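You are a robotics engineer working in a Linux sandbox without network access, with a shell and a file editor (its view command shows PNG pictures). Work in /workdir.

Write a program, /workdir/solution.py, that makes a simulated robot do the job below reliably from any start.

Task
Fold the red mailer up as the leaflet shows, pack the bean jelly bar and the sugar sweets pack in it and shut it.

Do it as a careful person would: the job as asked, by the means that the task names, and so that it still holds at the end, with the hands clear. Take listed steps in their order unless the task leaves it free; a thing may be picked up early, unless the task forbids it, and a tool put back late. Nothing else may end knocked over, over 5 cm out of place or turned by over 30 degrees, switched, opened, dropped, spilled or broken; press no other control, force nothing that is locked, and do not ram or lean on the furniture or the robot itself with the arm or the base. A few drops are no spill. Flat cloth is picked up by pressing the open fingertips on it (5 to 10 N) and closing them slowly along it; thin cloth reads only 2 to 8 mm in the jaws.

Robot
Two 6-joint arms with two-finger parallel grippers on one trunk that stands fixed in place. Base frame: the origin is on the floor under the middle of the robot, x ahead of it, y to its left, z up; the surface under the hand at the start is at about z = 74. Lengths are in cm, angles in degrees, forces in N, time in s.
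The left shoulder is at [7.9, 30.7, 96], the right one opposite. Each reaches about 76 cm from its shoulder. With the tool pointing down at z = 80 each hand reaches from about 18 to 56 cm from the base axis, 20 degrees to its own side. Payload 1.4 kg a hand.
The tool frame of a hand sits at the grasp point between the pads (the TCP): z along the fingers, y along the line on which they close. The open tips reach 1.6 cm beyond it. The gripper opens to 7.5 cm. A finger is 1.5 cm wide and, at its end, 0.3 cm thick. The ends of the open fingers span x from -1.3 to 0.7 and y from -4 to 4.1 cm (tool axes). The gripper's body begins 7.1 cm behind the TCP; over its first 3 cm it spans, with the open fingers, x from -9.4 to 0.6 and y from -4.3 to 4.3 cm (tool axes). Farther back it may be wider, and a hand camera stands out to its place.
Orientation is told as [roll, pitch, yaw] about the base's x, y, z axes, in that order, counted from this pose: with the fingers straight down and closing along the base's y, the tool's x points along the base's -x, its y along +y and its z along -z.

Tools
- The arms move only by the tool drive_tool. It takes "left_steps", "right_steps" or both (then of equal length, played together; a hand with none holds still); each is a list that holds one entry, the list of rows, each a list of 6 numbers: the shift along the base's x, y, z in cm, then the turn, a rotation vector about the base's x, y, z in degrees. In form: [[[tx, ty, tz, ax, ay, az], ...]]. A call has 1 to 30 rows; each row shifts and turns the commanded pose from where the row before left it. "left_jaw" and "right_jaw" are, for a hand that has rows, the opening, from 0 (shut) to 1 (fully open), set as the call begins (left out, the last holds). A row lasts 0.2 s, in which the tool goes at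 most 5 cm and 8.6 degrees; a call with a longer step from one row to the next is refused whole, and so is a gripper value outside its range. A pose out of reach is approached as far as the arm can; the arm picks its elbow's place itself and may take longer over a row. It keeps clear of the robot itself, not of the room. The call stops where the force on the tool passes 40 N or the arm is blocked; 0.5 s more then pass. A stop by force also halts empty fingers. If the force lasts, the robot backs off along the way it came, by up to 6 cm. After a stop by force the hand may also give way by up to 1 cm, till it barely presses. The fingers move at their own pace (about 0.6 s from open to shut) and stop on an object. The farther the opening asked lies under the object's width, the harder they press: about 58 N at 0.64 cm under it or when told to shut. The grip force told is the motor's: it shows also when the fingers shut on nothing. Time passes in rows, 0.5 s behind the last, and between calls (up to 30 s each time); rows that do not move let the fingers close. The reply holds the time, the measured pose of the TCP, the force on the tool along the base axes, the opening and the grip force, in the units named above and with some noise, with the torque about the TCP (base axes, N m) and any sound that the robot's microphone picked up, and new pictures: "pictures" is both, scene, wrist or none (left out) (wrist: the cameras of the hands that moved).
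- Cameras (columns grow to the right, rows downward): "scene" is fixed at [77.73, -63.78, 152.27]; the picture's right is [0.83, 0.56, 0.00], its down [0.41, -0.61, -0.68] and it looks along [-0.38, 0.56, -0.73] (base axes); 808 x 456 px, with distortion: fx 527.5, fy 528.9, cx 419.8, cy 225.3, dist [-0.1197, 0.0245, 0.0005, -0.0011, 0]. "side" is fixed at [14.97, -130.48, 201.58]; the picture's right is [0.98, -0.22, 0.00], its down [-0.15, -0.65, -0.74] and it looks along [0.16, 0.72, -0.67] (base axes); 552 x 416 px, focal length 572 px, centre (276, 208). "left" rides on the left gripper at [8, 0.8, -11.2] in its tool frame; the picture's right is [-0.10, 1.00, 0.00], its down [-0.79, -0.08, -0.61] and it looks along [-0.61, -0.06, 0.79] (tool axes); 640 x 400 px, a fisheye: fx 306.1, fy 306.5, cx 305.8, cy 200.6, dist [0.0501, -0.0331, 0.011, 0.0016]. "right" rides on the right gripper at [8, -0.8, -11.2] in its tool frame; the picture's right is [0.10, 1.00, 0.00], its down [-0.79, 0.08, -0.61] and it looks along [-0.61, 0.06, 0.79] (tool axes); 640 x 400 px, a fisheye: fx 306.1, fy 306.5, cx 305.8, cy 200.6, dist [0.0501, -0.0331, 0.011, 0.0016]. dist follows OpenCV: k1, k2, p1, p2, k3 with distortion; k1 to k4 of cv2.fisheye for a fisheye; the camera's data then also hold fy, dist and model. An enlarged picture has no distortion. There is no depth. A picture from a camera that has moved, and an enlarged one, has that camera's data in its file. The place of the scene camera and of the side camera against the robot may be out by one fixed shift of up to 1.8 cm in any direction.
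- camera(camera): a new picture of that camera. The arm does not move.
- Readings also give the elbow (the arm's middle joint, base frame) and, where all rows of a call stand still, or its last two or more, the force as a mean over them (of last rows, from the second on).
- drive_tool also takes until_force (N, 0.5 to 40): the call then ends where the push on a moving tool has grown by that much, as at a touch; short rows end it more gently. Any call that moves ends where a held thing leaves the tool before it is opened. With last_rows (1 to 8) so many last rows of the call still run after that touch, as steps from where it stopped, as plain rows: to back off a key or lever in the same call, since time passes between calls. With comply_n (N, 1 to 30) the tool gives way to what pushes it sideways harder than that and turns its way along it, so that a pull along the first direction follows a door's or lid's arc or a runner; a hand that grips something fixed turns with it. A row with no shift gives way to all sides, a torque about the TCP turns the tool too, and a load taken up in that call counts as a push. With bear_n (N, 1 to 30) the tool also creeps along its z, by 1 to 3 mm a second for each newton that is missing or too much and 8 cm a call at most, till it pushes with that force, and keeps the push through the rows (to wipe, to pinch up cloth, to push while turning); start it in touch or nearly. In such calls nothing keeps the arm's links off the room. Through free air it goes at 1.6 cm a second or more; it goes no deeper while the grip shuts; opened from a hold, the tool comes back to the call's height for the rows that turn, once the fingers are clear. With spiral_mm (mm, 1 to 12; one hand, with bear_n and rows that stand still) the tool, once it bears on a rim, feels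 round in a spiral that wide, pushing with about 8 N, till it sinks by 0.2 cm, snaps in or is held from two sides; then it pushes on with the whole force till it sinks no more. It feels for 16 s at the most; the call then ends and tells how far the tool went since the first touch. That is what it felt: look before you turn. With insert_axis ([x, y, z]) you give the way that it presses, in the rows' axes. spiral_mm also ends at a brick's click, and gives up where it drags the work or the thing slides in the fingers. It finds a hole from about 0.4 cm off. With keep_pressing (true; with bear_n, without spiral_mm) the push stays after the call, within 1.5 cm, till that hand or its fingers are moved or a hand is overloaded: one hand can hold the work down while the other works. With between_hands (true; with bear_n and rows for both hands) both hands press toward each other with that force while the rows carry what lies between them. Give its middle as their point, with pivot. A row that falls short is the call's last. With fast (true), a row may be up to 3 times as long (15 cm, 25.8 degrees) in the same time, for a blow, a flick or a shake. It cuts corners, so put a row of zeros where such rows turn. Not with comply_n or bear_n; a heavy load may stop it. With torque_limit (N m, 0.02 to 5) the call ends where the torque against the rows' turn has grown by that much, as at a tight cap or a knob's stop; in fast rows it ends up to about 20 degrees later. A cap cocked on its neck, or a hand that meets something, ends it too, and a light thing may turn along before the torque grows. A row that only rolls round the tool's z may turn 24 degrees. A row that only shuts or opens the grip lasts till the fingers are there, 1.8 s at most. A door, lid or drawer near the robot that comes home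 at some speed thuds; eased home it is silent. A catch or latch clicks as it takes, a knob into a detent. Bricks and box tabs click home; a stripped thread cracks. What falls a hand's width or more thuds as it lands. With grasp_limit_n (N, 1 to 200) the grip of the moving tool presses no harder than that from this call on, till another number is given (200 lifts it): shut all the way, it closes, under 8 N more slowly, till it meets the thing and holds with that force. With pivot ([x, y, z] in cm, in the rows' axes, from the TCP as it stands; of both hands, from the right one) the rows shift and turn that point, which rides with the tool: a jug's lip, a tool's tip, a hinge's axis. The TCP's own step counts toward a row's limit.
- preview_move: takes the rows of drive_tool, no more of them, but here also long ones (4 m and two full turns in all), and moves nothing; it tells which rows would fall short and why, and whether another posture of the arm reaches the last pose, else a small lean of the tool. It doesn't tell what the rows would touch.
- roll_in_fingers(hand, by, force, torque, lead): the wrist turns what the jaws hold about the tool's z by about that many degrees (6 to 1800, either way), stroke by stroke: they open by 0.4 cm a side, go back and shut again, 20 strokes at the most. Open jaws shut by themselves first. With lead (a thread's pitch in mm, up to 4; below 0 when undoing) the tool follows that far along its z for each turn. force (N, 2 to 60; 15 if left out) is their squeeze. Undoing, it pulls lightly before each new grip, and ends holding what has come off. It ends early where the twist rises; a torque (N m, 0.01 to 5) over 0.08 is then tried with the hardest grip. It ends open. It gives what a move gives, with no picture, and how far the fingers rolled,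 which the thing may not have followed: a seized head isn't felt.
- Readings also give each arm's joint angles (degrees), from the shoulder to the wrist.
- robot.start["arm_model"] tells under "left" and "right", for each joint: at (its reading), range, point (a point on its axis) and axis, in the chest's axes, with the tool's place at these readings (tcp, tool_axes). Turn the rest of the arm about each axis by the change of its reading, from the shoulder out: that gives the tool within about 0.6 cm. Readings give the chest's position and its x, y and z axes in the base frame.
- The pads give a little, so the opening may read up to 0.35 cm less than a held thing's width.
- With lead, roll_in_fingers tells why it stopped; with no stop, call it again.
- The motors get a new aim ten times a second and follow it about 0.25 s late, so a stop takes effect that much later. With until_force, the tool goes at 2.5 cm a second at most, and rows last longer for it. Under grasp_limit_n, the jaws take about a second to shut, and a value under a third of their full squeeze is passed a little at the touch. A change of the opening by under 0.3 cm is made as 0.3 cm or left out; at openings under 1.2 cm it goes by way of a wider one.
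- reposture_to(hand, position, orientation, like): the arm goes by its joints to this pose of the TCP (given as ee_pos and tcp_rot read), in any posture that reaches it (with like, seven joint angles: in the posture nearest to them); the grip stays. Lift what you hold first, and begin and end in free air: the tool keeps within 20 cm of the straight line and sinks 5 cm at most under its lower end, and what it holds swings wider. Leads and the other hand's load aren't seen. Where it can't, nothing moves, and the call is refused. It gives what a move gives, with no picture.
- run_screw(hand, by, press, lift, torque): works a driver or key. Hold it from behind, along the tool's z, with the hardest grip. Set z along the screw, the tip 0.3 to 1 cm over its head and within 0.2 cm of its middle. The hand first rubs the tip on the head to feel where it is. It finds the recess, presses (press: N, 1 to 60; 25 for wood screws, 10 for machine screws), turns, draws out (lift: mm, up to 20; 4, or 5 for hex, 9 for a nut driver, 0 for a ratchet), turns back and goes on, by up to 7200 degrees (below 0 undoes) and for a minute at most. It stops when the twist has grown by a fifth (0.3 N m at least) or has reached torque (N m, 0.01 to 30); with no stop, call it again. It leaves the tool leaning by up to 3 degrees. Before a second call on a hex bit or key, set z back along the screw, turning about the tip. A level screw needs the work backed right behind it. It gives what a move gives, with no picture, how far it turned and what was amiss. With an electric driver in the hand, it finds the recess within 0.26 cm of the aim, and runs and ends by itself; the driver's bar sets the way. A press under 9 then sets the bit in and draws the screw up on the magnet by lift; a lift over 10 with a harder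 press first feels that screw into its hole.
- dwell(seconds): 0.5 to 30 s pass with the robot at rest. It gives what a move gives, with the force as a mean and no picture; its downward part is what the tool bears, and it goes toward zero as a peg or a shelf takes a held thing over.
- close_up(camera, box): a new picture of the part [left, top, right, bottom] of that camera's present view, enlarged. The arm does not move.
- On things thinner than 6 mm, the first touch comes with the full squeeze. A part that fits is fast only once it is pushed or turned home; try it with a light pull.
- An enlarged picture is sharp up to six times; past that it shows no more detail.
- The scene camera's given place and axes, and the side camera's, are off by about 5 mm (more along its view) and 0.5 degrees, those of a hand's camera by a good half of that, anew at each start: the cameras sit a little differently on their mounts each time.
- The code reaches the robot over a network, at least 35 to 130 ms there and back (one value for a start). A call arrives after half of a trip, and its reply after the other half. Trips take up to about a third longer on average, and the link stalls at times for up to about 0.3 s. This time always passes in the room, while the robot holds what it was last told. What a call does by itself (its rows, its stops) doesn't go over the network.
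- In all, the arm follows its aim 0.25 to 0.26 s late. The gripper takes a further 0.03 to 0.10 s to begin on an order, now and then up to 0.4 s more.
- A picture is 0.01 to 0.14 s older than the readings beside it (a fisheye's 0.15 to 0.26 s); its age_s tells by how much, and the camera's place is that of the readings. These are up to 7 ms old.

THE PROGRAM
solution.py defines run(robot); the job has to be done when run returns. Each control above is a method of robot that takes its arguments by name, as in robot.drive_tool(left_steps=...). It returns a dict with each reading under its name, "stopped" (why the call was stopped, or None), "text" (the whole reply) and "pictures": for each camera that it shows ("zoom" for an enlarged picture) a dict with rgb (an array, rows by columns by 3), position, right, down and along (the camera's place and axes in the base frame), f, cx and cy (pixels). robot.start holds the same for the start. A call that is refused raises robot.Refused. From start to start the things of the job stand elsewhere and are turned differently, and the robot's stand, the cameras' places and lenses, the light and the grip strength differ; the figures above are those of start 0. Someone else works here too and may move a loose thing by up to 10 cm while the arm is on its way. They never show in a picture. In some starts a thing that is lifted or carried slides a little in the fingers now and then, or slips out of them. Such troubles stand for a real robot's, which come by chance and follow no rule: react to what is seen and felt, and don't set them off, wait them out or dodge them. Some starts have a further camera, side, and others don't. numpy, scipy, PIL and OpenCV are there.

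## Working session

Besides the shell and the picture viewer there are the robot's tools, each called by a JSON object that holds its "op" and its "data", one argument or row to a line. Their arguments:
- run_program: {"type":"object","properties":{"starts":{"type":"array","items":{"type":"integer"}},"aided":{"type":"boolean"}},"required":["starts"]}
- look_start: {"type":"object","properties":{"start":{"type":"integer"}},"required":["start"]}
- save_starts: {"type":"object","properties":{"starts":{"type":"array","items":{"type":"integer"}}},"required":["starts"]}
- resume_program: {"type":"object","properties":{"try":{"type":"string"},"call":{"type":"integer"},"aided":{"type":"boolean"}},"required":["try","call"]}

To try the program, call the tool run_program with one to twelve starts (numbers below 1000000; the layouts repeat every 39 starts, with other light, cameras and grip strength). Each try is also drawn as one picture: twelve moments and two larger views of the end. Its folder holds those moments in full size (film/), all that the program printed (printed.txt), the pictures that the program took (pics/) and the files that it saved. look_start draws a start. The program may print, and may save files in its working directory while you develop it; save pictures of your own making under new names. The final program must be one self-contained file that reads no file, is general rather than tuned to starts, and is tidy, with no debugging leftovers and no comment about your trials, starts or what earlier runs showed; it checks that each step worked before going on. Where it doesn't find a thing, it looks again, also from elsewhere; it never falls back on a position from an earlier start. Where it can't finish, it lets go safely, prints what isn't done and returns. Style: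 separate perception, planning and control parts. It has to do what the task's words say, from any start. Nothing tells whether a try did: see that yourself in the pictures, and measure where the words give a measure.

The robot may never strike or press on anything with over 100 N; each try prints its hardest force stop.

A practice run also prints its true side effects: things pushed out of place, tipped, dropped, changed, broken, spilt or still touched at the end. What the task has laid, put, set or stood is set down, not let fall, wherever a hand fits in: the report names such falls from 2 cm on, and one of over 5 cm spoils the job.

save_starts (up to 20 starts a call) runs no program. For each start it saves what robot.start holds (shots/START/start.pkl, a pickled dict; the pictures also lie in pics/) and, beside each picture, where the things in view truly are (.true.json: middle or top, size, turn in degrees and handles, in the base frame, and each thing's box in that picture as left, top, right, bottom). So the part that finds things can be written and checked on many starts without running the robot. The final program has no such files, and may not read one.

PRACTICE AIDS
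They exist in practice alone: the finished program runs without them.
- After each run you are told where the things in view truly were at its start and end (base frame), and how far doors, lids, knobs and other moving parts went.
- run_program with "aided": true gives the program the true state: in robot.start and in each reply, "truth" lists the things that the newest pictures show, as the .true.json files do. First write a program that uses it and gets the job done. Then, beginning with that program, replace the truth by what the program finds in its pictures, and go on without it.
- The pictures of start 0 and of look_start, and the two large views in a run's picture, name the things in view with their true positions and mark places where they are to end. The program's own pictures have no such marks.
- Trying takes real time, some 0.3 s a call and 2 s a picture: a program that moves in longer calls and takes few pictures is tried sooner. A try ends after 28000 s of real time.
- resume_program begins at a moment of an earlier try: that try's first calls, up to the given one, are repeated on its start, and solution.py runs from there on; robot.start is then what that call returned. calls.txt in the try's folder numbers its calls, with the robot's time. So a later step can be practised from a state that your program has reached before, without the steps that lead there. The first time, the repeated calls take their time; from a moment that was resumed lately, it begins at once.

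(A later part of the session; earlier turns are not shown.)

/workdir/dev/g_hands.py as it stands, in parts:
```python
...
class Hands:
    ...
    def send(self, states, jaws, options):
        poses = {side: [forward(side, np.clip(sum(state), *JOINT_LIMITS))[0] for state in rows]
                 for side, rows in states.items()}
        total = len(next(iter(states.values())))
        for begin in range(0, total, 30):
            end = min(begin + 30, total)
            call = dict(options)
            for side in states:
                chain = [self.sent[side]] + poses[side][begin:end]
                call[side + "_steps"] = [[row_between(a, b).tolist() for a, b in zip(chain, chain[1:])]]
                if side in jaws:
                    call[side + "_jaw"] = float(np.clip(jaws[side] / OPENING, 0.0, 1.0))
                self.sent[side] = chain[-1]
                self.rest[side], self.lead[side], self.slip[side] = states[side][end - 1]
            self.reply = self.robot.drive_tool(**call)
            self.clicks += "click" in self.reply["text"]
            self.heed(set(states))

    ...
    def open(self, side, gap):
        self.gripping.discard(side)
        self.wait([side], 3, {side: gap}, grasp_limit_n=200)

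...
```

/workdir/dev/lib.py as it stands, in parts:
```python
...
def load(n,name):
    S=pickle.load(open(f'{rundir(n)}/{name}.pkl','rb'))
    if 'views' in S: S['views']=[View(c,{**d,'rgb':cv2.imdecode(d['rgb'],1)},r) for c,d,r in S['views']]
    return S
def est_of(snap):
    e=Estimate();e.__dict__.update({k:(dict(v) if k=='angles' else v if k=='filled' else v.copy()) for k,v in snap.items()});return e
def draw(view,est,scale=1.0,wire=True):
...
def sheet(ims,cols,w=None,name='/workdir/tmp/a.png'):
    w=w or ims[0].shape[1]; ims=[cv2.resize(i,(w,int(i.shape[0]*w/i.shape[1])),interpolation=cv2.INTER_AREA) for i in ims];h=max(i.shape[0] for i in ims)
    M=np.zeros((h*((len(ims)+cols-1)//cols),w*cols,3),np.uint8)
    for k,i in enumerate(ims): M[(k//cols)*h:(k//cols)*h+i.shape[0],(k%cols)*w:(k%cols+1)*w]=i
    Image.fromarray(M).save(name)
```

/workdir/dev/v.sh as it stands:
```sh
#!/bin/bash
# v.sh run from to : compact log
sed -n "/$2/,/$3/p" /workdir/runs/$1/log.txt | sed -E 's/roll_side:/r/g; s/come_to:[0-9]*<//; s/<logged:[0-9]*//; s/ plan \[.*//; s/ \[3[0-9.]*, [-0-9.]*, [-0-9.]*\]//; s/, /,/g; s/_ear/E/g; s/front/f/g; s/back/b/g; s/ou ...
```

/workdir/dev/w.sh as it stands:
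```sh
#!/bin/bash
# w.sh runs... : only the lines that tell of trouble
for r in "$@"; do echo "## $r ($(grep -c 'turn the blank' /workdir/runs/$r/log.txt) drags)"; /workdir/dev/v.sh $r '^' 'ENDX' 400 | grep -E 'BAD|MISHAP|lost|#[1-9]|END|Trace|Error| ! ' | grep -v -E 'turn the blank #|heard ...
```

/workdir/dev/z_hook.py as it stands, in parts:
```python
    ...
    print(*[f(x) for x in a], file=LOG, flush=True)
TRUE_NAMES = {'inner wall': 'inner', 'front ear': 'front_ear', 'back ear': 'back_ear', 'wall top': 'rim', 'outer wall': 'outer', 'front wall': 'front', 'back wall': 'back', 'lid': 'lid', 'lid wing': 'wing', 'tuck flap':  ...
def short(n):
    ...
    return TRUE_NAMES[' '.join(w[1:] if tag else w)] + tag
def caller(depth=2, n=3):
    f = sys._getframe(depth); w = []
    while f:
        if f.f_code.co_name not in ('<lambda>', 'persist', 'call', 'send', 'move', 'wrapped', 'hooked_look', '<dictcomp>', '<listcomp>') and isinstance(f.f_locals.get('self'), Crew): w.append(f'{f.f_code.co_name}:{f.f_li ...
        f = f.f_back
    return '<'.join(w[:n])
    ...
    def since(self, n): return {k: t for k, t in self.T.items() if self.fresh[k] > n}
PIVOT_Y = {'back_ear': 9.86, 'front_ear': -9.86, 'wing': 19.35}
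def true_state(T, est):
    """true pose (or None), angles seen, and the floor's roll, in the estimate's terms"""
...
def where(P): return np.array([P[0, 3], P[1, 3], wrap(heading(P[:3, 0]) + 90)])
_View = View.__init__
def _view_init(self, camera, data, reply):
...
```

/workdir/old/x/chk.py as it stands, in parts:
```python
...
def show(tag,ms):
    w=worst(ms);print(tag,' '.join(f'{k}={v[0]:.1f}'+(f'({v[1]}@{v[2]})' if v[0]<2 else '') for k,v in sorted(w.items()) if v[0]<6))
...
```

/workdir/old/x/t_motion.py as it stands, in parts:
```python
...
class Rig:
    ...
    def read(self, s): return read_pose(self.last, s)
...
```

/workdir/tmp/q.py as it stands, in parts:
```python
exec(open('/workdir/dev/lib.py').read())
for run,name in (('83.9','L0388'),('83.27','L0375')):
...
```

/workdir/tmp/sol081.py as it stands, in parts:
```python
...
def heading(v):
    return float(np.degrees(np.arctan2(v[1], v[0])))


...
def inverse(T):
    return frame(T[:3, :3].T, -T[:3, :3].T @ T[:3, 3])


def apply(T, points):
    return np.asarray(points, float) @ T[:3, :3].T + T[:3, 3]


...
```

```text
truly, at the start (base frame, cm): red mailer middle [44.2, -16.1, 74.1], turned -124.0 degrees; bean jelly bar middle [40.1, 14.2, 74.9], turned -105.0 degrees; red mailer inside top [44.5, -16.4, 74.3], turned -124.0 degrees; sugar sweets pack middle [50.3, -48.3, 74.9], turned 144.0 degrees; red mailer front wall middle [36.0, -10.7, 74.1], turned to 0.0 degrees (shut 90.0, open 0.0); red mailer left front ear middle [43.6, 0.4, 74.1], turned to -0.0 degrees (shut 90.0, open 0.0); red mailer right front ear middle [28.6, -22.0, 74.1], turned to -0.0 degrees (shut 90.0, open 0.0); red mailer left outer wall middle [51.9, -4.5, 74.1], turned to 0.0 degrees (shut 90.0, open 0.0); red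 mailer left wall top middle [53.9, -1.6, 74.1], turned to 0.0 degrees (shut 90.0, open 0.0); red mailer right inner wall middle [32.6, -33.5, 74.1], turned to 0.0 degrees (shut 90.0, open 0.0); red mailer left inner wall middle [55.8, 1.3, 74.1], turned to 0.0 degrees (shut 90.0, open 0.0); red mailer right outer wall middle [36.4, -27.8, 74.1], turned to 0.0 degrees (shut 90.0, open 0.0); red mailer right wall top middle [34.5, -30.7, 74.1], turned to 0.0 degrees (shut 90.0, open 0.0); red mailer back wall middle [52.3, -21.6, 74.1], turned to -0.0 degrees (shut 90.0, open 0.0); red mailer left back ear middle [59.7, -10.3, 74.1], turned to 0.0 degrees (shut 90.0, open 0.0); red mailer right back ear middle [44.7, -32.7, 74.1], turned to 0.0 degrees (shut 90.0, open 0.0)
truly, at the end (base frame, cm): red mailer middle [37.8, -2.9, 74.1], turned -58.0 degrees; bean jelly bar middle [40.8, -1.4, 75.2], turned -60.0 degrees; red mailer inside top [38.1, -2.7, 74.3], turned -58.0 degrees; sugar sweets pack middle [35.2, -3.7, 75.2], turned -60.0 degrees; red mailer right front ear middle [40.3, -13.7, 77.2], turned to 89.6 degrees (shut 90.0, open 0.0); red mailer right wall top middle [43.4, -11.8, 80.5], turned to 90.0 degrees (shut 90.0, open 0.0); red mailer left wall top middle [32.2, 6.0, 80.5], turned to 90.4 degrees (shut 90.0, open 0.0); red mailer right outer wall middle [43.6, -12.1, 77.3], turned to 89.6 degrees (shut 90.0, open 0.0); red mailer right lid wing middle [43.0, -11.1, 77.9], turned to 89.1 degrees (shut 90.0, open 0.0); red mailer right inner wall middle [43.2, -11.4, 77.3], turned to 89.3 degrees (shut 90.0, open 0.0); red mailer left back ear middle [35.3, 8.0, 77.1], turned to 89.6 degrees (shut 90.0, open 0.0); red mailer left outer wall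 middle [32.0, 6.3, 77.3], turned to 89.6 degrees (shut 90.0, open 0.0); red mailer front wall middle [32.1, -6.4, 77.3], turned to 89.1 degrees (shut 90.0, open 0.0); red mailer left lid wing middle [32.6, 5.4, 77.9], turned to 89.1 degrees (shut 90.0, open 0.0); red mailer left inner wall middle [32.4, 5.7, 77.3], turned to 89.0 degrees (shut 90.0, open 0.0); red mailer tuck flap middle [32.4, -6.3, 77.2], turned to 88.1 degrees (shut 90.0, open 0.0)
truly, parts that move: red mailer front wall turns from 90 (shut) to 0 (open) degrees: 0 at the start, 0 to 146.9 on the way, 89.1 at the end; red mailer left front ear turns from 90 (shut) to 0 (open) degrees: -0 at the start, -25.4 to 148.7 on the way, 89.6 at the end; red mailer right front ear turns from 90 (shut) to 0 (open) degrees: -0 at the start, -25.4 to 152.7 on the way, 89.6 at the end; red mailer left outer wall turns from 90 (shut) to 0 (open) degrees: 0 at the start, -0.1 to 90.4 on the way, 89.6 at the end; red mailer left wall top turns from 90 (shut) to 0 (open) degrees: 0 at the start, 0 to 98.7 on the way, 90.4 at the end; red mailer right inner wall turns from 90 (shut) to 0 (open) degrees: 0 at the start, -1.9 to 110.5 on the way, 89.3 at the end; red mailer left inner wall turns from 90 (shut) to 0 (open) degrees: 0 at the start, 0 to 111 on the way, 89 at the end; red mailer right outer wall turns from 90 (shut) to 0 (open) degrees: 0 at the start, 0 to 92 on the way, 89.6 at the end
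The mailer is folded, packed and shut.

start 8: the program ran to its end; ended at 1313 s after 730 calls; force stops 0; side effects: none; picture: runs/084_start8/film.png
truly, at the start (base frame, cm): red mailer middle [41.2, -12.3, 74.1], turned -102.0 degrees; bean jelly bar middle [53.4, 21.4, 74.9], turned 106.0 degrees; red mailer inside top [41.6, -12.4, 74.3], turned -102.0 degrees; sugar sweets pack middle [53.4, -49.1, 74.9], turned 80.0 degrees; red mailer right outer wall middle [38.3, -26.0, 74.1], turned to 0.0 degrees (shut 90.0, open 0.0); red mailer right wall top middle [37.5, -29.4, 74.1], turned to 0.0 degrees (shut 90.0, open 0.0); red mailer right inner wall middle [36.8, -32.8, 74.1], turned to 0.0 degrees (shut 90.0, open 0.0); red mailer right front ear middle [28.9, -23.4, 74.1], turned to -0.0 degrees (shut 90.0, open 0.0); red mailer right back ear middle [47.8, -27.5, 74.1], turned to 0.0 degrees (shut 90.0, open 0.0); red mailer front wall middle [31.7, -10.2, 74.1], turned to 0.0 degrees (shut 90.0, open 0.0); red mailer back wall middle [50.8, -14.4, 74.1], turned to -0.0 degrees (shut 90.0, open 0.0); red mailer right lid wing middle [57.8, -28.2, 74.1], turned to 0.0 degrees (shut 90.0, open 0.0); red mailer lid middle [60.2, -16.4, 74.1], turned to -0.0 degrees (shut 90.0, open 0.0); red mailer left outer wall middle [44.2, 1.4, 74.1], turned to 0.0 degrees (shut 90.0, open 0.0); red mailer left front ear middle [34.6, 2.9, 74.1], turned to -0.0 degrees (shut 90.0, open 0.0); red mailer left back ear middle [53.5, -1.2, 74.1], turned to 0.0 degrees (shut 90.0, open 0.0)
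truly, at the end (base frame, cm): red mailer middle [40.4, -2.1, 74.1], turned -56.0 degrees; red mailer inside top [40.8, -1.8, 74.3], turned -56.0 degrees; sugar sweets pack middle [37.3, -3.0, 75.2], turned -60.0 degrees; red mailer left wall top middle [34.6, 6.7, 80.5], turned to 80.8 degrees (shut 90.0, open 0.0); red mailer right front ear middle [43.2, -12.9, 77.2], turned to 89.6 degrees (shut 90.0, open 0.0); red mailer right wall top middle [46.3, -10.8, 80.4], turned to 92.1 degrees (shut 90.0, open 0.0); red mailer left back ear middle [37.6, 8.7, 77.1], turned to 89.6 degrees (shut 90.0, open 0.0); red mailer left outer wall middle [34.4, 7.0, 77.3], turned to 89.6 degrees (shut 90.0, open 0.0); red mailer left inner wall middle [34.8, 6.4, 77.5], turned to 98.4 degrees (shut 90.0, open 0.0); red mailer left lid wing middle [35.0, 6.0, 77.9], turned to 89.1 degrees (shut 90.0, open 0.0); red mailer front wall middle [34.9, -5.8, 77.3], turned to 89.2 degrees (shut 90.0, open 0.0); red mailer right lid wing middle [45.7, -10.1, 77.9], turned to 92.7 degrees (shut 90.0, open 0.0); red mailer right outer wall middle [46.5, -11.1, 77.3], turned to 89.6 degrees (shut 90.0, open 0.0); red mailer tuck flap middle [35.1, -5.6, 77.2], turned to 88.6 degrees (shut 90.0, open 0.0); red mailer right inner wall middle [46.1, -10.5, 77.3], turned to 87.2 degrees (shut 90.0, open 0.0); red mailer left front ear middle [31.5, 4.6, 77.2], turned to 89.6 degrees (shut 90.0, open 0.0)
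truly, parts that move: red mailer right outer wall turns from 90 (shut) to 0 (open) degrees: 0 at the start, 0 to 93.5 on the way, 89.6 at the end; red mailer right wall top turns from 90 (shut) to 0 (open) degrees: 0 at the start, 0 to 99.3 on the way, 92.1 at the end; red mailer right inner wall turns from 90 (shut) to 0 (open) degrees: 0 at the start, -1.3 to 107.9 on the way, 87.2 at the end; red mailer right front ear turns from 90 (shut) to 0 (open) degrees: -0 at the start, -27.8 to 150.1 on the way, 89.6 at the end; red mailer right back ear turns from 90 (shut) to 0 (open) degrees: 0 at the start, 0 to 148.5 on the way, 89.6 at the end; red mailer front wall turns from 90 (shut) to 0 (open) degrees: 0 at the start, 0 to 147.8 on the way, 89.2 at the end; red mailer back wall turns from 90 (shut) to 0 (open) degrees: -0 at the start, -0 to 131.6 on the way, 91.1 at the end; red mailer right lid wing turns from 90 (shut) to 0 (open) degrees: 0 at the start, -0.7 to 172 on the way, 92.7 at the end
The mailer is folded, packed and shut.

start 10: the program ran to its end; ended at 1288 s after 719 calls; force stops 0; side effects: none; picture: runs/084_start10/film.png
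truly, at the start (base frame, cm): red mailer middle [44.5, -3.0, 74.1], turned -155.0 degrees; bean jelly bar middle [60.5, 34.4, 74.9], turned 18.0 degrees; red mailer inside top [44.6, -3.4, 74.3], turned -155.0 degrees; sugar sweets pack middle [50.8, -47.5, 74.9], turned -141.0 degrees; red mailer right back ear middle [36.4, -17.5, 74.1], turned to 0.0 degrees (shut 90.0, open 0.0); red mailer right outer wall middle [31.8, -9.0, 74.1], turned to -0.0 degrees (shut 90.0, open 0.0); red mailer right wall top middle [28.7, -10.5, 74.1], turned to -0.0 degrees (shut 90.0, open 0.0); red mailer right lid wing middle [42.0, -25.9, 74.1], turned to 0.0 degrees (shut 90.0, open 0.0); red mailer right inner wall middle [25.6, -12.0, 74.1], turned to -0.0 degrees (shut 90.0, open 0.0); red mailer back wall middle [48.7, -11.9, 74.1], turned to -0.0 degrees (shut 90.0, open 0.0); red mailer lid middle [52.8, -20.6, 74.1], turned to 0.0 degrees (shut 90.0, open 0.0); red mailer right front ear middle [28.1, -0.1, 74.1], turned to -0.0 degrees (shut 90.0, open 0.0); red mailer front wall middle [40.3, 5.8, 74.1], turned to 0.0 degrees (shut 90.0, open 0.0); red mailer tuck flap middle [56.8, -28.9, 74.1], turned to -0.0 degrees (shut 90.0, open 0.0); red mailer left back ear middle [60.8, -5.9, 74.1], turned to 0.0 degrees (shut 90.0, open 0.0); red mailer left lid wing middle [63.8, -15.5, 74.1], turned to 0.0 degrees (shut 90.0, open 0.0)
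truly, at the end (base frame, cm): red mailer middle [39.9, -2.0, 74.1], turned -57.0 degrees; bean jelly bar middle [42.9, 0.4, 75.2], turned -59.0 degrees; red mailer inside top [40.2, -1.8, 74.3], turned -57.0 degrees; sugar sweets pack middle [37.2, -3.1, 75.2], turned -60.0 degrees; red mailer left wall top middle [34.2, 6.8, 80.5], turned to 86.5 degrees (shut 90.0, open 0.0); red mailer right front ear middle [42.5, -12.9, 77.2], turned to 89.6 degrees (shut 90.0, open 0.0); red mailer right wall top middle [45.6, -10.9, 80.5], turned to 88.9 degrees (shut 90.0, open 0.0); red mailer left back ear middle [37.2, 8.7, 77.1], turned to 89.6 degrees (shut 90.0, open 0.0); red mailer left outer wall middle [34.0, 7.1, 77.3], turned to 89.6 degrees (shut 90.0, open 0.0); red mailer left inner wall middle [34.4, 6.5, 77.4], turned to 92.8 degrees (shut 90.0, open 0.0); red mailer left lid wing middle [34.6, 6.1, 77.9], turned to 89.1 degrees (shut 90.0, open 0.0); red mailer right lid wing middle [45.1, -10.2, 77.9], turned to 89.1 degrees (shut 90.0, open 0.0); red mailer right outer wall middle [45.8, -11.1, 77.3], turned to 89.6 degrees (shut 90.0, open 0.0); red mailer right inner wall middle [45.4, -10.5, 77.4], turned to 90.5 degrees (shut 90.0, open 0.0); red mailer front wall middle [34.2, -5.7, 77.3], turned to 89.2 degrees (shut 90.0, open 0.0); red mailer tuck flap middle [34.5, -5.5, 77.2], turned to 88.5 degrees (shut 90.0, open 0.0)
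truly, parts that move: red mailer right back ear turns from 90 (shut) to 0 (open) degrees: 0 at the start, 0 to 142.8 on the way, 89.6 at the end; red mailer right outer wall turns from 90 (shut) to 0 (open) degrees: -0 at the start, -0 to 92.4 on the way, 89.6 at the end; red mailer right wall top turns from 90 (shut) to 0 (open) degrees: -0 at the start, -0 to 99.3 on the way, 88.9 at the end; red mailer right lid wing turns from 90 (shut) to 0 (open) degrees: 0 at the start, 0 to 167.2 on the way, 89.1 at the end; red mailer right inner wall turns from 90 (shut) to 0 (open) degrees: -0 at the start, -0 to 110.1 on the way, 90.5 at the end; red mailer back wall turns from 90 (shut) to 0 (open) degrees: -0 at the start, -0 to 131.3 on the way, 91 at the end; red mailer lid turns from 90 (shut) to 0 (open) degrees: 0 at the start, -3.4 to 91.1 on the way, 91.1 at the end; red mailer right front ear turns from 90 (shut) to 0 (open) degrees: -0 at the start, -26.2 to 151.4 on the way, 89.6 at the end
The mailer is folded, packed and shut.

start 11: the program ran to its end; ended at 1275 s after 689 calls; force stops 0; side effects: none; picture: runs/084_start11/film.png
truly, at the start (base frame, cm): red mailer middle [38.6, -7.7, 74.1], turned -93.0 degrees; bean jelly bar middle [48.5, 24.5, 74.9], turned -112.0 degrees; red mailer inside top [39.0, -7.7, 74.3], turned -93.0 degrees; sugar sweets pack middle [49.5, -49.6, 74.9], turned -12.0 degrees; red mailer right front ear middle [28.3, -20.7, 74.1], turned to -0.0 degrees (shut 90.0, open 0.0); red mailer left front ear middle [29.6, 6.2, 74.1], turned to -0.0 degrees (shut 90.0, open 0.0); red mailer right wall top middle [37.7, -25.2, 74.1], turned to 0.0 degrees (shut 90.0, open 0.0); red mailer left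 wall top middle [39.4, 9.7, 74.1], turned to 0.0 degrees (shut 90.0, open 0.0); red mailer left outer wall middle [39.3, 6.3, 74.1], turned to 0.0 degrees (shut 90.0, open 0.0); red mailer right outer wall middle [37.9, -21.7, 74.1], turned to 0.0 degrees (shut 90.0, open 0.0); red mailer right inner wall middle [37.6, -28.6, 74.1], turned to 0.0 degrees (shut 90.0, open 0.0); red mailer left inner wall middle [39.6, 13.2, 74.1], turned to 0.0 degrees (shut 90.0, open 0.0); red mailer front wall middle [28.8, -7.3, 74.1], turned to 0.0 degrees (shut 90.0, open 0.0); red mailer left back ear middle [48.9, 5.3, 74.1], turned to 0.0 degrees (shut 90.0, open 0.0); red mailer right back ear middle [47.6, -21.7, 74.1], turned to 0.0 degrees (shut 90.0, open 0.0); red mailer back wall middle [48.4, -8.2, 74.1], turned to -0.0 degrees (shut 90.0, open 0.0)
truly, at the end (base frame, cm): red mailer middle [39.0, -2.6, 74.1], turned -57.0 degrees; bean jelly bar middle [41.8, -0.6, 75.2], turned -58.0 degrees; red mailer inside top [39.3, -2.3, 74.3], turned -57.0 degrees; sugar sweets pack middle [35.9, -3.2, 75.2], turned 120.0 degrees; red mailer right front ear middle [41.7, -13.4, 77.2], turned to 89.6 degrees (shut 90.0, open 0.0); red mailer right wall top middle [44.8, -11.3, 80.5], turned to 86.5 degrees (shut 90.0, open 0.0); red mailer left wall top middle [33.2, 6.2, 80.5], turned to 86.0 degrees (shut 90.0, open 0.0); red mailer left back ear middle [36.2, 8.2, 77.1], turned to 89.6 degrees (shut 90.0, open 0.0); red mailer left outer wall middle [33.0, 6.5, 77.3], turned to 89.6 degrees (shut 90.0, open 0.0); red mailer right outer wall middle [45.0, -11.6, 77.3], turned to 89.6 degrees (shut 90.0, open 0.0); red mailer right lid wing middle [44.3, -10.6, 77.9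], turned to 91.2 degrees (shut 90.0, open 0.0); red mailer right inner wall middle [44.6, -11.0, 77.4], turned to 92.8 degrees (shut 90.0, open 0.0); red mailer front wall middle [33.4, -6.2, 77.3], turned to 89.3 degrees (shut 90.0, open 0.0); red mailer left inner wall middle [33.4, 5.9, 77.4], turned to 93.3 degrees (shut 90.0, open 0.0); red mailer left lid wing middle [33.6, 5.6, 77.9], turned to 89.1 degrees (shut 90.0, open 0.0); red mailer tuck flap middle [33.7, -6.1, 77.2], turned to 88.0 degrees (shut 90.0, open 0.0)
truly, parts that move: red mailer right front ear turns from 90 (shut) to 0 (open) degrees: -0 at the start, -27.8 to 156.7 on the way, 89.6 at the end; red mailer left front ear turns from 90 (shut) to 0 (open) degrees: -0 at the start, -27.8 to 150 on the way, 89.6 at the end; red mailer right wall top turns from 90 (shut) to 0 (open) degrees: 0 at the start, -0.1 to 99 on the way, 86.5 at the end; red mailer left wall top turns from 90 (shut) to 0 (open) degrees: 0 at the start, -1.1 to 98.7 on the way, 86 at the end; red mailer left outer wall turns from 90 (shut) to 0 (open) degrees: 0 at the start, 0 to 90.4 on the way, 89.6 at the end; red mailer right outer wall turns from 90 (shut) to 0 (open) degrees: 0 at the start, 0 to 91.6 on the way, 89.6 at the end; red mailer right inner wall turns from 90 (shut) to 0 (open) degrees: 0 at the start, 0 to 110.6 on the way, 92.8 at the end; red mailer left inner wall turns from 90 (shut) to 0 (open) degrees: 0 at the start, -1.1 to 110.8 on the way, 93.3 at the end
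The mailer is folded, packed and shut.

start 12: the program ran to its end; ended at 1322 s after 710 calls; force stops 0; side effects: none; picture: runs/084_start12/film.png
truly, at the start (base frame, cm): red mailer middle [43.7, -1.0, 74.1], turned -86.0 degrees; bean jelly bar middle [51.2, 23.9, 74.9], turned 130.0 degrees; red mailer inside top [44.1, -1.0, 74.3], turned -86.0 degrees; sugar sweets pack middle [42.2, -33.6, 74.9], turned 109.0 degrees; red mailer right front ear middle [34.9, -15.1, 74.1], turned to -0.0 degrees (shut 90.0, open 0.0); red mailer left front ear middle [33.3, 11.9, 74.1], turned to -0.0 degrees (shut 90.0, open 0.0); red mailer left wall top middle [42.7, 16.5, 74.1], turned to 0.0 degrees (shut 90.0, open 0.0); red mailer left inner wall middle [42.5, 19.9, 74.1], turned to 0.0 degrees (shut 90.0, open 0.0); red mailer left outer wall middle [42.9, 13.0, 74.1], turned to 0.0 degrees (shut 90.0, open 0.0); red mailer front wall middle [34.0, -1.6, 74.1], turned to 0.0 degrees (shut 90.0, open 0.0); red mailer right outer wall middle [44.6, -15.0, 74.1], turned to 0.0 degrees (shut 90.0, open 0.0); red mailer right wall top middle [44.8, -18.5, 74.1], turned to 0.0 degrees (shut 90.0, open 0.0); red mailer right inner wall middle [45.0, -21.9, 74.1], turned to 0.0 degrees (shut 90.0, open 0.0); red mailer left back ear middle [52.6, 13.1, 74.1], turned to 0.0 degrees (shut 90.0, open 0.0); red mailer right back ear middle [54.2, -13.9, 74.1], turned to 0.0 degrees (shut 90.0, open 0.0); red mailer back wall middle [53.5, -0.4, 74.1], turned to -0.0 degrees (shut 90.0, open 0.0)
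truly, at the end (base frame, cm): red mailer middle [41.0, -1.3, 74.1], turned -58.0 degrees; bean jelly bar middle [44.2, 0.3, 75.2], turned 121.0 degrees; sugar sweets pack middle [37.7, -1.9, 75.2], turned -62.0 degrees; red mailer left wall top middle [35.4, 7.6, 80.4], turned to 93.5 degrees (shut 90.0, open 0.0); red mailer right front ear middle [43.5, -12.1, 77.2], turned to 89.6 degrees (shut 90.0, open 0.0); red mailer left back ear middle [38.4, 9.5, 77.1], turned to 89.6 degrees (shut 90.0, open 0.0); red mailer right wall top middle [46.7, -10.2, 80.5], turned to 85.8 degrees (shut 90.0, open 0.0); red mailer left outer wall middle [35.2, 7.9, 77.3], turned to 89.6 degrees (shut 90.0, open 0.0); red mailer left lid wing middle [35.7, 6.9, 77.9], turned to 89.0 degrees (shut 90.0, open 0.0); red mailer left inner wall middle [35.6, 7.3, 77.3], turned to 85.8 degrees (shut 90.0, open 0.0); red mailer left front ear middle [32.2, 5.6, 77.2], turned to 89.6 degrees (shut 90.0, open 0.0); red mailer right lid wing middle [46.2, -9.5, 77.9], turned to 90.3 degrees (shut 90.0, open 0.0); red mailer right outer wall middle [46.8, -10.4, 77.3], turned to 89.6 degrees (shut 90.0, open 0.0); red mailer right inner wall middle [46.4, -9.8, 77.4], turned to 93.6 degrees (shut 90.0, open 0.0); red mailer front wall middle [35.4, -4.9, 77.3], turned to 89.2 degrees (shut 90.0, open 0.0); red mailer tuck flap middle [35.6, -4.7, 77.2], turned to 88.7 degrees (shut 90.0, open 0.0)
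truly, parts that move: red mailer right front ear turns from 90 (shut) to 0 (open) degrees: -0 at the start, -25.2 to 152.1 on the way, 89.6 at the end; red mailer left front ear turns from 90 (shut) to 0 (open) degrees: -0 at the start, -25.2 to 147.4 on the way, 89.6 at the end; red mailer left wall top turns from 90 (shut) to 0 (open) degrees: 0 at the start, -0.1 to 98.6 on the way, 93.5 at the end; red mailer left inner wall turns from 90 (shut) to 0 (open) degrees: 0 at the start, 0 to 109.2 on the way, 85.8 at the end; red mailer left outer wall turns from 90 (shut) to 0 (open) degrees: 0 at the start, 0 to 90.4 on the way, 89.6 at the end; red mailer front wall turns from 90 (shut) to 0 (open) degrees: 0 at the start, 0 to 146.8 on the way, 89.2 at the end; red mailer right outer wall turns from 90 (shut) to 0 (open) degrees: 0 at the start, 0 to 91 on the way, 89.6 at the end; red mailer right wall top turns from 90 (shut) to 0 (open) degrees: 0 at the start, -0.1 to 99.3 on the way, 85.8 at the end
The mailer is folded, packed and shut.

start 13: the program ran to its end; ended at 1335 s after 762 calls; force stops 0; side effects: none; picture: runs/084_start13/film.png
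truly, at the start (base frame, cm): red mailer middle [35.5, 11.1, 74.1], turned 156.0 degrees; bean jelly bar middle [38.8, 47.3, 74.9], turned 43.0 degrees; red mailer inside top [35.3, 10.8, 74.3], turned 156.0 degrees; sugar sweets pack middle [47.3, -32.5, 74.9], turned 57.0 degrees; red mailer tuck flap middle [23.9, -15.2, 74.1], turned to -0.0 degrees (shut 90.0, open 0.0); red mailer left lid wing middle [38.7, -11.7, 74.1], turned to 0.0 degrees (shut 90.0, open 0.0); red mailer lid middle [27.7, -6.7, 74.1], turned to 0.0 degrees (shut 90.0, open 0.0); red mailer right front ear middle [27.0, 25.4, 74.1], turned to -0.0 degrees (shut 90.0, open 0.0)
truly, at the end (base frame, cm): red mailer middle [40.3, -1.5, 74.1], turned -56.0 degrees; bean jelly bar middle [43.0, 0.5, 75.2], turned -59.0 degrees; red mailer inside top [40.6, -1.2, 74.3], turned -56.0 degrees; red mailer left wall top middle [34.4, 7.2, 80.4], turned to 92.0 degrees (shut 90.0, open 0.0); red mailer right front ear middle [43.1, -12.2, 77.2], turned to 89.6 degrees (shut 90.0, open 0.0); red mailer left back ear middle [37.4, 9.3, 77.1], turned to 89.6 degrees (shut 90.0, open 0.0); red mailer right wall top middle [46.2, -10.2, 80.5], turned to 85.1 degrees (shut 90.0, open 0.0); red mailer left outer wall middle [34.2, 7.5, 77.3], turned to 89.6 degrees (shut 90.0, open 0.0); red mailer left inner wall middle [34.6, 6.9, 77.3], turned to 87.3 degrees (shut 90.0, open 0.0); red mailer left lid wing middle [34.9, 6.5, 77.9], turned to 91.2 degrees (shut 90.0, open 0.0); red mailer right outer wall middle [46.4, -10.5, 77.3], turned to 89.6 degrees (shut 90.0, open 0.0); red mailer right lid wing middle [45.8, -9.5, 77.9], turned to 89.1 degrees (shut 90.0, open 0.0); red mailer front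 wall middle [34.8, -5.2, 77.3], turned to 89.3 degrees (shut 90.0, open 0.0); red mailer left front ear middle [31.4, 5.2, 77.2], turned to 89.6 degrees (shut 90.0, open 0.0); red mailer right inner wall middle [46.0, -9.9, 77.4], turned to 94.2 degrees (shut 90.0, open 0.0); red mailer lid middle [40.4, -1.4, 80.2], turned to 91.5 degrees (shut 90.0, open 0.0)
truly, parts that move: red mailer tuck flap turns from 90 (shut) to 0 (open) degrees: -0 at the start, -4.5 to 104.6 on the way, 88 at the end; red mailer left lid wing turns from 90 (shut) to 0 (open) degrees: 0 at the start, 0 to 172 on the way, 91.2 at the end; red mailer lid turns from 90 (shut) to 0 (open) degrees: 0 at the start, -2.7 to 91.5 on the way, 91.5 at the end; red mailer right front ear turns from 90 (shut) to 0 (open) degrees: -0 at the start, -25.2 to 151.7 on the way, 89.6 at the end; red mailer front wall turns from 90 (shut) to 0 (open) degrees: 0 at the start, 0 to 146.8 on the way, 89.3 at the end; red mailer right outer wall turns from 90 (shut) to 0 (open) degrees: 0 at the start, 0 to 94.1 on the way, 89.6 at the end; red mailer right wall top turns from 90 (shut) to 0 (open) degrees: 0 at the start, -0.1 to 99.6 on the way, 85.1 at the end; red mailer right inner wall turns from 90 (shut) to 0 (open) degrees: 0 at the start, 0 to 110.4 on the way, 94.2 at the end
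The mailer is folded, packed and shut.
```

```bash
cd /workdir; mkdir -p bak/084; cp dev/*.py bak/084/; cp solution.py tmp/sol084.py; W=170 dev/w.sh $(cd runs; ls -d 084_start{2,3,4,5,6,7,8,10,11,12,13})
```

```text
## 084_start10 (4 drags)
END 719 calls 1287.5 s; real 2112 cpu 68
## 084_start11 (3 drags)
[277] fold:1722 off [0.6,0.2,0.3] f=68(T75) b=74 fER=78(T92) BAD
[297] fold:1731<foldE:1971 off [0.6,0.0,0.2] f=70(T75) b=65 fER=77(T92) bER=84 BAD
[301] lift_side:1989 f=70(T75) fER=76(T92) BAD
[312] lift_side:1998 f=70(T75) fER=76(T92) rimR=10 BAD
[324] lift_side:2012 off [0.6,0.2,0.3] f=69(T75) fER=77(T92) oR=51 bEL=87(T84) BAD
[328] straighten:1960 f=69(T75) fER=75(T92) bEL=88(T84) BAD
[337] straighten:1960 off [0.6,0.1,0.3] f=88 fER=75(T92) bER=88 bEL=88(T84) BAD
[358] r2044 off [0.6,0.1,0.6] b=89 lid=3 fER=77(T92) bER=90(T86) BAD
END 689 calls 1274.5 s; real 2114 cpu 69
## 084_start12 (3 drags)
  [41] ! stopped in row 9 (left hand): the held thing left the tool; the commanded pose is now the measured one set_aside:1823
  [41] MISHAP stopped in row 9 (left hand): the held thing left the tool; the commanded pose is now the measured one set_aside:1823<_hpersist:2432
  [488] ! left hand out of reach,approached as far as the arm can: row 1 (row 1: the arm can't take that pose from this posture; short by 0.0 cm and 4.0 degrees) seat_tab
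END 710 calls 1321.2 s; real 2145 cpu 70
## 084_start13 (7 drags)
END 762 calls 1334.8 s; real 2238 cpu 74
## 084_start2 (6 drags)
[402] grip_card:1712 b=75 rimR=15(T8) fEL=74(T89) BAD
== [747] tuck the lid in #1
== [766] tuck the lid in #2
== [785] tuck the lid in #3
END 804 calls 1389.5 s; real 2271 cpu 78
## 084_start3 (4 drags)
[333] fold:1731<foldE:1971 b=65 fER=85(T90) bER=87(T84) fEL=74(T89) BAD
[337] lift_side:1989 fER=84(T90) bER=88(T84) fEL=73(T89) BAD
[348] lift_side:1998 fER=84(T90) bER=88(T84) rimR=11 fEL=72(T89) BAD
[360] lift_side:2012 fER=84(T90) bER=88(T84) oR=46(T52) rimR=21(T10) fEL=71(T89) BAD
[364] straighten:1960 fER=84(T90) bER=88(T84) rimR=19(T10) iR=-1(T2) fEL=70(T89) BAD
[372] straighten:1960 f=88 fER=84(T90) bER=89(T84) rimR=20(T10) iR=-1(T2) fEL=70(T89) BAD
[384] grip_card:1712 b=74 rimR=18(T10) iR=-1(T2) fEL=69(T89) BAD
[396] r2044 b=89 lid=3 fER=85(T90) rimR=17(T10) iR=-1(T2) fEL=69(T89) BAD
[440] press:1707 rimR=87(T82) iR=93(T97) fEL=68(T89) BAD
[448] lift_side:1989 rimR=87(T82) iR=93(T97) fEL=68(T89) BAD
[461] lift_side:1998 rimR=87(T82) iR=93(T97) fEL=68(T89) rimL=10 BAD
[475] lift_side:2012 rimR=87(T82) iR=93(T97) fEL=69(T89) oL=50? BAD
[483] hold_side_wall:2029 rimR=87(T82) iR=93(T97) fEL=70(T89) BAD
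[492] r2044 rimR=87(T83) iR=93(T98) fEL=70(T89) iL=3 BAD
== [746] tuck the lid in #1
== [765] tuck the lid in #2
== [785] tuck the lid in #3
END 804 calls 1422.1 s; real 2303 cpu 74
## 084_start4 (3 drags)
    (lost) match=0.17
  [507] ! stopped in row 5 (left hand): the held thing left the tool; the commanded pose is now the measured one lay_in:2136
  [507] MISHAP stopped in row 5 (left hand): the held thing left the tool; the commanded pose is now the measured one lay_in:2136<_hpersist:2432
== [517] lay the bean jelly bar in #1
END 725 calls 1279.6 s; real 2141 cpu 67
## 084_start5 (5 drags)
== [482] raise the left side #1
END 774 calls 1352.2 s; real 2218 cpu 75
## 084_start6 (6 drags)
  [100] ! stopped in row 19 (left hand): the force on the tool passed its limit at 40 N (the readings are from after the stop); the commanded pose is now the measured one
  [100] MISHAP stopped in row 19 (left hand): the force on the tool passed its limit at 40 N (the readings are from after the stop); the commanded pose is now the measure
[404] lift_side:2012 fER=82(T90) oR=46(T52) rimR=21(T7) iR=-0 fEL=79(T89) bEL=89(T85) BAD
[417] straighten:1960 off [-0.6,-0.4,0.2] f=90 fER=82(T90) bER=88 oR=46(T52) rimR=22(T7) fEL=79(T89) bEL=90(T85) BAD
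[429] grip_card:1712 off [-0.6,-0.4,0.1] b=73 rimR=22(T7) fEL=79(T89) BAD
[439] r2044 [40.0,-0.1,0.1] b=90 lid=3 tuck=-4 fER=80(T90) oR=50 rimR=21(T7) fEL=80(T89) BAD
END 774 calls 1407.5 s; real 2279 cpu 75
## 084_start7 (5 drags)
== [372] raise the right side #1
[389] lift_side:1998 fER=77(T91) bER=90(T84) rimR=12(T9) BAD
[403] lift_side:2012 fER=76(T91) bER=90(T84) oR=52 iR=1(T4) bEL=87(T84) BAD
[407] straighten:1960 fER=76(T91) bER=89(T84) BAD
  [447] MISHAP the i wall does not go over double_side:2058<fold_side:2103
[461] _hpersist:2432<lock_side:2111 f=86? b=74? tuck=-0? fER=71(T91) bER=87(T84) rimR=45(T50) iR=16(T8) BAD
== [461] lock the right side #1
[465] press:1707 fER=71(T91) rimR=40? iR=21? BAD
[473] straighten:1960 fER=72(T91) rimR=39(T50) iR=21(T8) BAD
[484] grip_card:1712 f=91? rimR=38(T50) iR=23(T8) BAD
[496] r2044 b=90 tuck=-3 fER=71(T91) rimR=38(T50) iR=23(T8) BAD
  [515] ! right hand out of reach,approached as far as the arm can: row 1 (row 1: the arm can't take that pose from this posture; short by 0.0 cm and 3.0 degrees) seat_ta
END 850 calls 1532.4 s; real 2493 cpu 79
## 084_start8 (4 drags)
[361] straighten:1960 fER=75(T90) fEL=77(T88) BAD
END 730 calls 1312.9 s; real 2151 cpu 71
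```

```bash
cd /workdir; dev/v.sh 084_start1 'tune_arms.*line_up' 'END' 170; for s in 2 3; do echo; dev/v.sh 084_start$s 'bend the tuck' 'END' 170 | sed -E 's/ (rim|i)[LR]=[0-9]*(\(T[0-9]*\))?//g'; done
```

```text
[114] tune_arms:1749<line_up:1868  
[125] press:1707  
[133] raise_floor:1883  
[141] raise_floor:1891 floor=3 
== [144] bend the b crease #1
[148] raise_floor:1883  
[156] raise_floor:1891 f=12 
[176] raise_floor:1905 floor=7 f=16(T37) BAD
== [176] bend the b crease #2
[180] press:1707 f=21(T37) BAD
[188] raise_floor:1891 f=24(T37) fER=3(T-0) 
[208] raise_floor:1905 f=26(T37) 
== [208] bend the b crease #3
[212] press:1707 f=36 
[219] raise_floor:1891  
[239] raise_floor:1905 off [0.7,-0.0,0.4] fER=-1 
== [239] bend the b crease #4
[243] press:1707 f=39 
[251] raise_floor:1891  
[271] raise_floor:1905  
END 271 calls 666.4 s; real 705 cpu 33

== [664] bend the tuck flap #0
[676] bend_tuck:2185 [40.0,-1.8,29.2] lid=10? tuck=26? 
== [676] bring the lid down #0
[680] lower_lid:2202 
[694] lower_lid:2212 [40.0,-1.6,29.1] lid=46? wingR=92(T88) 
== [694] crease the tuck flap #0
[698] b_up:2220 tuck=29 wingR=92(T88) 
[706] crease_tuck:2236 
[718] crease_tuck:2244 [40.3,-1.2,30.3] lid=43 tuck=53 
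== [718] tuck the lid in #0
[722] tuck_in:2255 [40.5,-1.3,30.3] 
[747] tuck_in:2271 [40.6,-1.4,32.1] lid=84? tuck=90(T96) wingL=90 
== [747] tuck the lid in #1
[751] tuck_in:2264 [40.6,-1.2,32.2] tuck=89(T96) 
[766] tuck_in:2271 [40.7,-1.5,32.2] tuck=89(T93) 
== [766] tuck the lid in #2
[770] tuck_in:2264 [40.5,-1.5,32.3] tuck=89(T93) 
[785] tuck_in:2271 [40.7,-1.5,32.2] tuck=89(T93) 
== [785] tuck the lid in #3
[789] tuck_in:2264 [40.5,-1.5,32.3] tuck=89(T93) 
[804] tuck_in:2271 [40.7,-1.5,32.2] tuck=89(T93) 
END 804 calls 1389.5 s; real 2271 cpu 78

== [657] bend the tuck flap #0
[670] bend_tuck:2185 lid=7? tuck=25? wingL=92 
== [670] bring the lid down #0
[674] lower_lid:2202 lid=7(T3) tuck=27(T30) 
[689] lower_lid:2212 lid=47? tuck=27(T31) wingR=92(T88) 
== [689] crease the tuck flap #0
[694] b_up:2220 wingR=92(T88) wingL=87 
[703] crease_tuck:2236 m0.73/0.20 1s 
[717] crease_tuck:2244 lid=43 tuck=54 
== [717] tuck the lid in #0
[721] tuck_in:2255 
[746] tuck_in:2271 lid=83? tuck=89(T96) 
== [746] tuck the lid in #1
[750] tuck_in:2264 tuck=89(T96) 
[765] tuck_in:2271 tuck=89(T93) 
== [765] tuck the lid in #2
[770] tuck_in:2264 tuck=89(T93) 
[785] tuck_in:2271 tuck=89(T93) 
== [785] tuck the lid in #3
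[789] tuck_in:2264 tuck=89(T93) 
[804] tuck_in:2271 tuck=89(T93) 
END 804 calls 1422.1 s; real 2303 cpu 74
```

```bash
cd /workdir; cat > tmp/items.py <<'E'
import pickle,glob,sys,numpy as np
exec(open('/workdir/dev/lib.py').read())
src=open('/workdir/dev/z_hook.py').read()
exec(src[src.index('TRUE_NAMES ='):src.index('def caller')]);exec(src[src.index('PIVOT_Y ='):src.index('_View = View')])
for r in sys.argv[1:]:
    print('##',r);last={}
    for f in sorted(glob.glob(f'/workdir/runs/{r}/L*.pkl'))[-26:]:
        S=pickle.load(open(f,'rb'));T=S['truth'];e=est_of(S['post'])
        P,A,roll=true_state(T,e)
        if P is None: continue
        out=[]
        for n in ('bean jelly bar','sugar sweets pack'):
            if n in T:
                p=apply(inverse(P),T[n]['centre']);yaw=(T[n]['yaw']-heading(P[:3,0])+90)%180-90
                if abs(p[0])<8 and (n not in last or np.abs(p[:2]-last[n][0]).max()>.15 or abs(yaw-last[n][1])>1.5): last[n]=p[:2],yaw;out.append(f'{n[:4]} {p[0]:.1f},{p[1]:.1f} {yaw:.0f}')
        if out: print('  ',f[-8:-4],S['at'].split('<')[0 if 'come_to' not in S['at'] else 1][:16],*out)
E
python3 tmp/items.py 084_start{2,3,4,8,12,13}
```

```text
## 084_start2
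   0571 lay_in:2148 bean -0.1,3.0 -1
   0591 lay_in:2148 bean -0.0,3.6 -1 suga -0.3,-2.2 -1
   0676 bend_tuck:2185 bean -0.1,3.2 -3 suga -1.1,-3.2 -4
## 084_start3
   0555 lay_in:2148 bean -0.2,2.9 -1
   0579 lay_in:2148 bean -0.1,3.8 -1 suga -0.6,-2.2 -1
   0670 bend_tuck:2185 bean -0.1,3.3 -2 suga -1.2,-3.4 -4
## 084_start4
   0541 lay_in:2148 bean -0.0,3.5 0
   0565 lay_in:2148 bean 0.0,3.9 0 suga -0.2,-2.0 -1
   0653 bend_tuck:2185 bean 0.0,3.5 -1 suga -0.8,-3.0 -4
## 084_start8
   0545 lay_in:2148 bean 0.0,3.3 -1
   0570 lay_in:2148 bean 0.1,3.8 -1 suga -0.0,-2.1 -1
   0657 bend_tuck:2185 bean 0.0,3.4 -3 suga -1.0,-3.1 -4
## 084_start12
   0531 lay_in:2148 bean 0.3,3.6 0
   0553 lay_in:2148 bean 0.4,3.9 -0 suga -0.3,-2.1 -1
   0640 bend_tuck:2185 bean 0.3,3.5 -1 suga -1.2,-3.1 -4
## 084_start13
   0579 lay_in:2148 bean -0.2,3.4 -1
   0603 lay_in:2148 bean -0.1,3.9 -1 suga -0.4,-2.0 -1
   0689 bend_tuck:2185 bean -0.2,3.5 -2 suga -1.3,-3.1 -4
```

```bash
cd /workdir; sed -n '1880,1906p' tmp/sol084.py | cut -c1-130 | grep -n move | cut -c1-100; f(){ grep -E 'drive_tool  (raise_floor|leave|press)' runs/$1/where.txt | sed -E 's/<[a-z_]*:[0-9]*//g; s/drive_tool  //; s/, /,/g' | sed -n "$2"; }; f 084_start1 '1,32p'; echo; f 084_start2 '1,14p'
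```

```text
7:            hands.move({side: flap.catch(squeeze, 8.0)}, 0.5, hold=1)
8:            hands.move({side: flap.lift(squeeze, 8.0, 33.0)}, 0.8, hold=1)
9:            hands.move({side: [flap.goal(24.0, 8.0, inward=4.0), flap.goal(16.0, 8.0, short=2.5)]}
16:        hands.move({side: flap.wedge()[2:]}, 0.8, hold=1)
18:        hands.move({side: [flap.leaned_on(a, min(1.0, a / 20.0)) for a in np.linspace(10.0, 120.0
21:        hands.move({side: [flap.leaned_on(a) for a in (126.0, 132.0)]}, 1.2, hold=4)
23:        hands.move({side: [flap.leaned_on(a, strain(a, 90.0)) for a in np.arange(125.0, 70.0, -10
129 189.1 press:1709 l16 p[41.0,7.0,75.2] F[-2,0,25] g0.0 M[-0.1,-0.1,0.1]
135 200.8 raise_floor:1886 r21 p[34.5,-15.2,76.0] F[-5,-6,4] g7.5 M[-0.3,0.2,0.0]
136 205.5 raise_floor:1887 r20 p[39.5,-10.2,88.0] F[1,-1,-2] g7.5 M[-0.1,0.0,0.0]
137 208.8 raise_floor:1888 r14 p[33.3,-16.5,81.7] F[1,1,-1] g7.5 M[0.0,0.0,-0.0]
150 225.9 raise_floor:1886 r22 p[34.8,-15.1,76.0] F[-4,-6,4] g7.5 M[-0.3,0.2,-0.0]
151 230.2 raise_floor:1887 r18 p[37.3,-12.0,86.7] F[-5,-4,-3] g7.5 M[-0.1,-0.0,-0.0]
152 233.5 raise_floor:1888 r14 p[33.7,-16.6,81.6] F[3,1,0] g7.5 M[0.0,0.0,-0.0]
160 242.4 raise_floor:1895 r8 p[35.6,-14.3,77.7] F[-2,-2,1] g7.5 M[0.0,0.0,0.0]
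161 249.2 raise_floor:1897 r30 p[46.8,1.1,94.1] F[-2,-1,-2] g7.5 M[0.1,-0.1,0.1]
162 251.6 raise_floor:1897 r9 p[49.5,5.6,89.7] F[-4,-3,0] g7.5 M[0.0,0.0,0.1]
163 254.4 leave:1668 l11 p[41.5,6.7,75.8] F[-2,1,1] g0.0 M[0.0,-0.0,-0.0]
164 256.0 leave:1674 l5 p[40.0,13.8,78.6] F[6,0,-3] g0.0 M[0.0,-0.0,0.1]
166 260.8 raise_floor:1900 r8 p[51.2,8.0,88.0] F[-4,-4,0] g7.5 M[0.0,0.0,0.0]
169 325.1 raise_floor:1902 r13 p[42.9,-4.5,93.2] F[2,1,0] g7.5 M[-0.0,0.0,-0.1]
170 325.9 leave:1668 r1 p[42.9,-4.5,93.2] F[3,1,-1] g7.5 M[0.0,0.1,-0.0]
171 327.3 leave:1674 r4 p[41.6,-6.2,98.8] F[-1,1,-3] g7.5 M[0.0,-0.1,-0.1]
184 343.4 press:1709 l16 p[41.2,7.1,75.2] F[-1,1,23] g0.0 M[-0.2,-0.0,0.0]
192 353.5 raise_floor:1895 r8 p[36.1,-13.8,77.7] F[-1,-1,1] g7.5 M[0.0,0.0,0.0]
193 360.3 raise_floor:1897 r30 p[46.8,1.5,93.7] F[-6,-3,-1] g7.5 M[0.0,-0.0,0.0]
194 362.6 raise_floor:1897 r9 p[49.3,5.7,89.5] F[-3,-3,-1] g7.5 M[0.0,-0.1,0.0]
195 365.6 leave:1668 l12 p[41.5,6.8,75.8] F[-1,0,3] g0.0 M[0.0,0.0,-0.0]
196 367.2 leave:1674 l5 p[39.9,14.0,78.6] F[5,-1,-3] g0.0 M[0.0,-0.1,0.1]
198 372.9 raise_floor:1900 r8 p[51.0,8.2,87.8] F[-5,-3,0] g7.5 M[0.0,-0.1,0.0]
201 437.2 raise_floor:1902 r13 p[42.9,-4.1,92.9] F[3,2,0] g7.5 M[-0.0,0.0,-0.1]
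202 438.0 leave:1668 r1 p[42.9,-4.1,92.9] F[3,2,0] g7.5 M[-0.1,0.0,-0.1]
203 439.4 leave:1674 r4 p[41.7,-5.7,98.3] F[1,1,-2] g7.5 M[0.0,-0.1,-0.1]
215 454.6 press:1709 l16 p[41.1,7.0,75.2] F[-2,0,23] g0.0 M[-0.1,-0.0,0.0]
223 464.9 raise_floor:1895 r8 p[36.6,-13.3,77.9] F[-1,-1,2] g7.5 M[0.0,0.0,0.0]
224 471.5 raise_floor:1897 r30 p[47.1,2.0,92.6] F[-4,-3,0] g7.5 M[0.0,-0.0,0.1]
225 473.7 raise_floor:1897 r8 p[49.2,5.3,89.0] F[-7,-3,-1] g7.5 M[0.0,-0.0,-0.0]
226 476.7 leave:1668 l12 p[41.5,6.5,75.8] F[-1,1,2] g0.0 M[-0.0,0.0,0.0]
227 478.3 leave:1674 l5 p[39.8,13.8,78.8] F[4,-1,-2] g0.0 M[0.0,-0.0,0.0]

161 222.8 press:1709 l17 p[42.1,6.5,75.3] F[-1,0,23] g0.0 M[-0.2,0.0,-0.0]
169 236.5 raise_floor:1886 r21 p[36.2,-15.6,76.1] F[-6,-6,5] g7.5 M[-0.2,0.1,0.0]
170 241.1 raise_floor:1887 r20 p[38.0,-13.2,86.9] F[-4,-6,1] g7.5 M[-0.2,0.0,0.0]
171 244.3 raise_floor:1888 r13 p[35.0,-17.1,81.7] F[4,0,-1] g7.49 M[0.0,0.0,-0.0]
179 253.2 raise_floor:1895 r8 p[36.2,-15.4,78.0] F[-3,-2,2] g7.49 M[-0.0,0.0,0.0]
180 259.8 raise_floor:1897 r30 p[47.3,0.1,94.1] F[-7,-4,0] g7.49 M[0.0,-0.0,0.1]
181 262.2 raise_floor:1897 r9 p[50.6,5.0,90.9] F[-5,-3,1] g7.49 M[0.0,-0.0,0.0]
182 265.1 leave:1668 l12 p[42.5,6.2,76.0] F[0,1,1] g0.0 M[-0.0,0.0,-0.0]
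183 266.7 leave:1674 l5 p[40.9,13.4,78.9] F[4,-2,-3] g0.0 M[0.1,-0.0,0.1]
185 271.5 raise_floor:1900 r8 p[52.3,7.4,88.8] F[-5,-4,1] g7.49 M[0.0,0.0,0.0]
188 336.0 raise_floor:1902 r14 p[43.7,-5.2,93.7] F[3,2,0] g7.49 M[-0.1,0.0,-0.1]
189 336.8 leave:1668 r1 p[43.7,-5.2,93.7] F[3,1,0] g7.49 M[-0.0,0.1,-0.1]
190 338.2 leave:1674 r4 p[42.6,-6.8,99.3] F[0,0,-2] g7.49 M[0.0,-0.0,-0.1]
212 467.2 leave:1668 r1 p[32.2,-3.9,78.3] F[2,3,0] g0.2 M[-0.1,0.0,-0.1]
```

```bash
cd /workdir; cat > tmp/show.py <<'E'
import sys
exec(open('/workdir/dev/lib.py').read())
# show.py run L1,L2 views width
ims=[]
for n in sys.argv[2].split(','):
    S=load(sys.argv[1],'L%04d'%int(n));e=est_of(S['post'])
    for k in eval(sys.argv[3]): ims.append(draw(S['views'][k],e,1.0,wire=len(sys.argv)>6))
sheet(ims,int(sys.argv[4]),int(sys.argv[5]))
E
python3 tmp/show.py 84.1 141,156,176 '[0,-1]' 2 700
```

```text
(no output)
```

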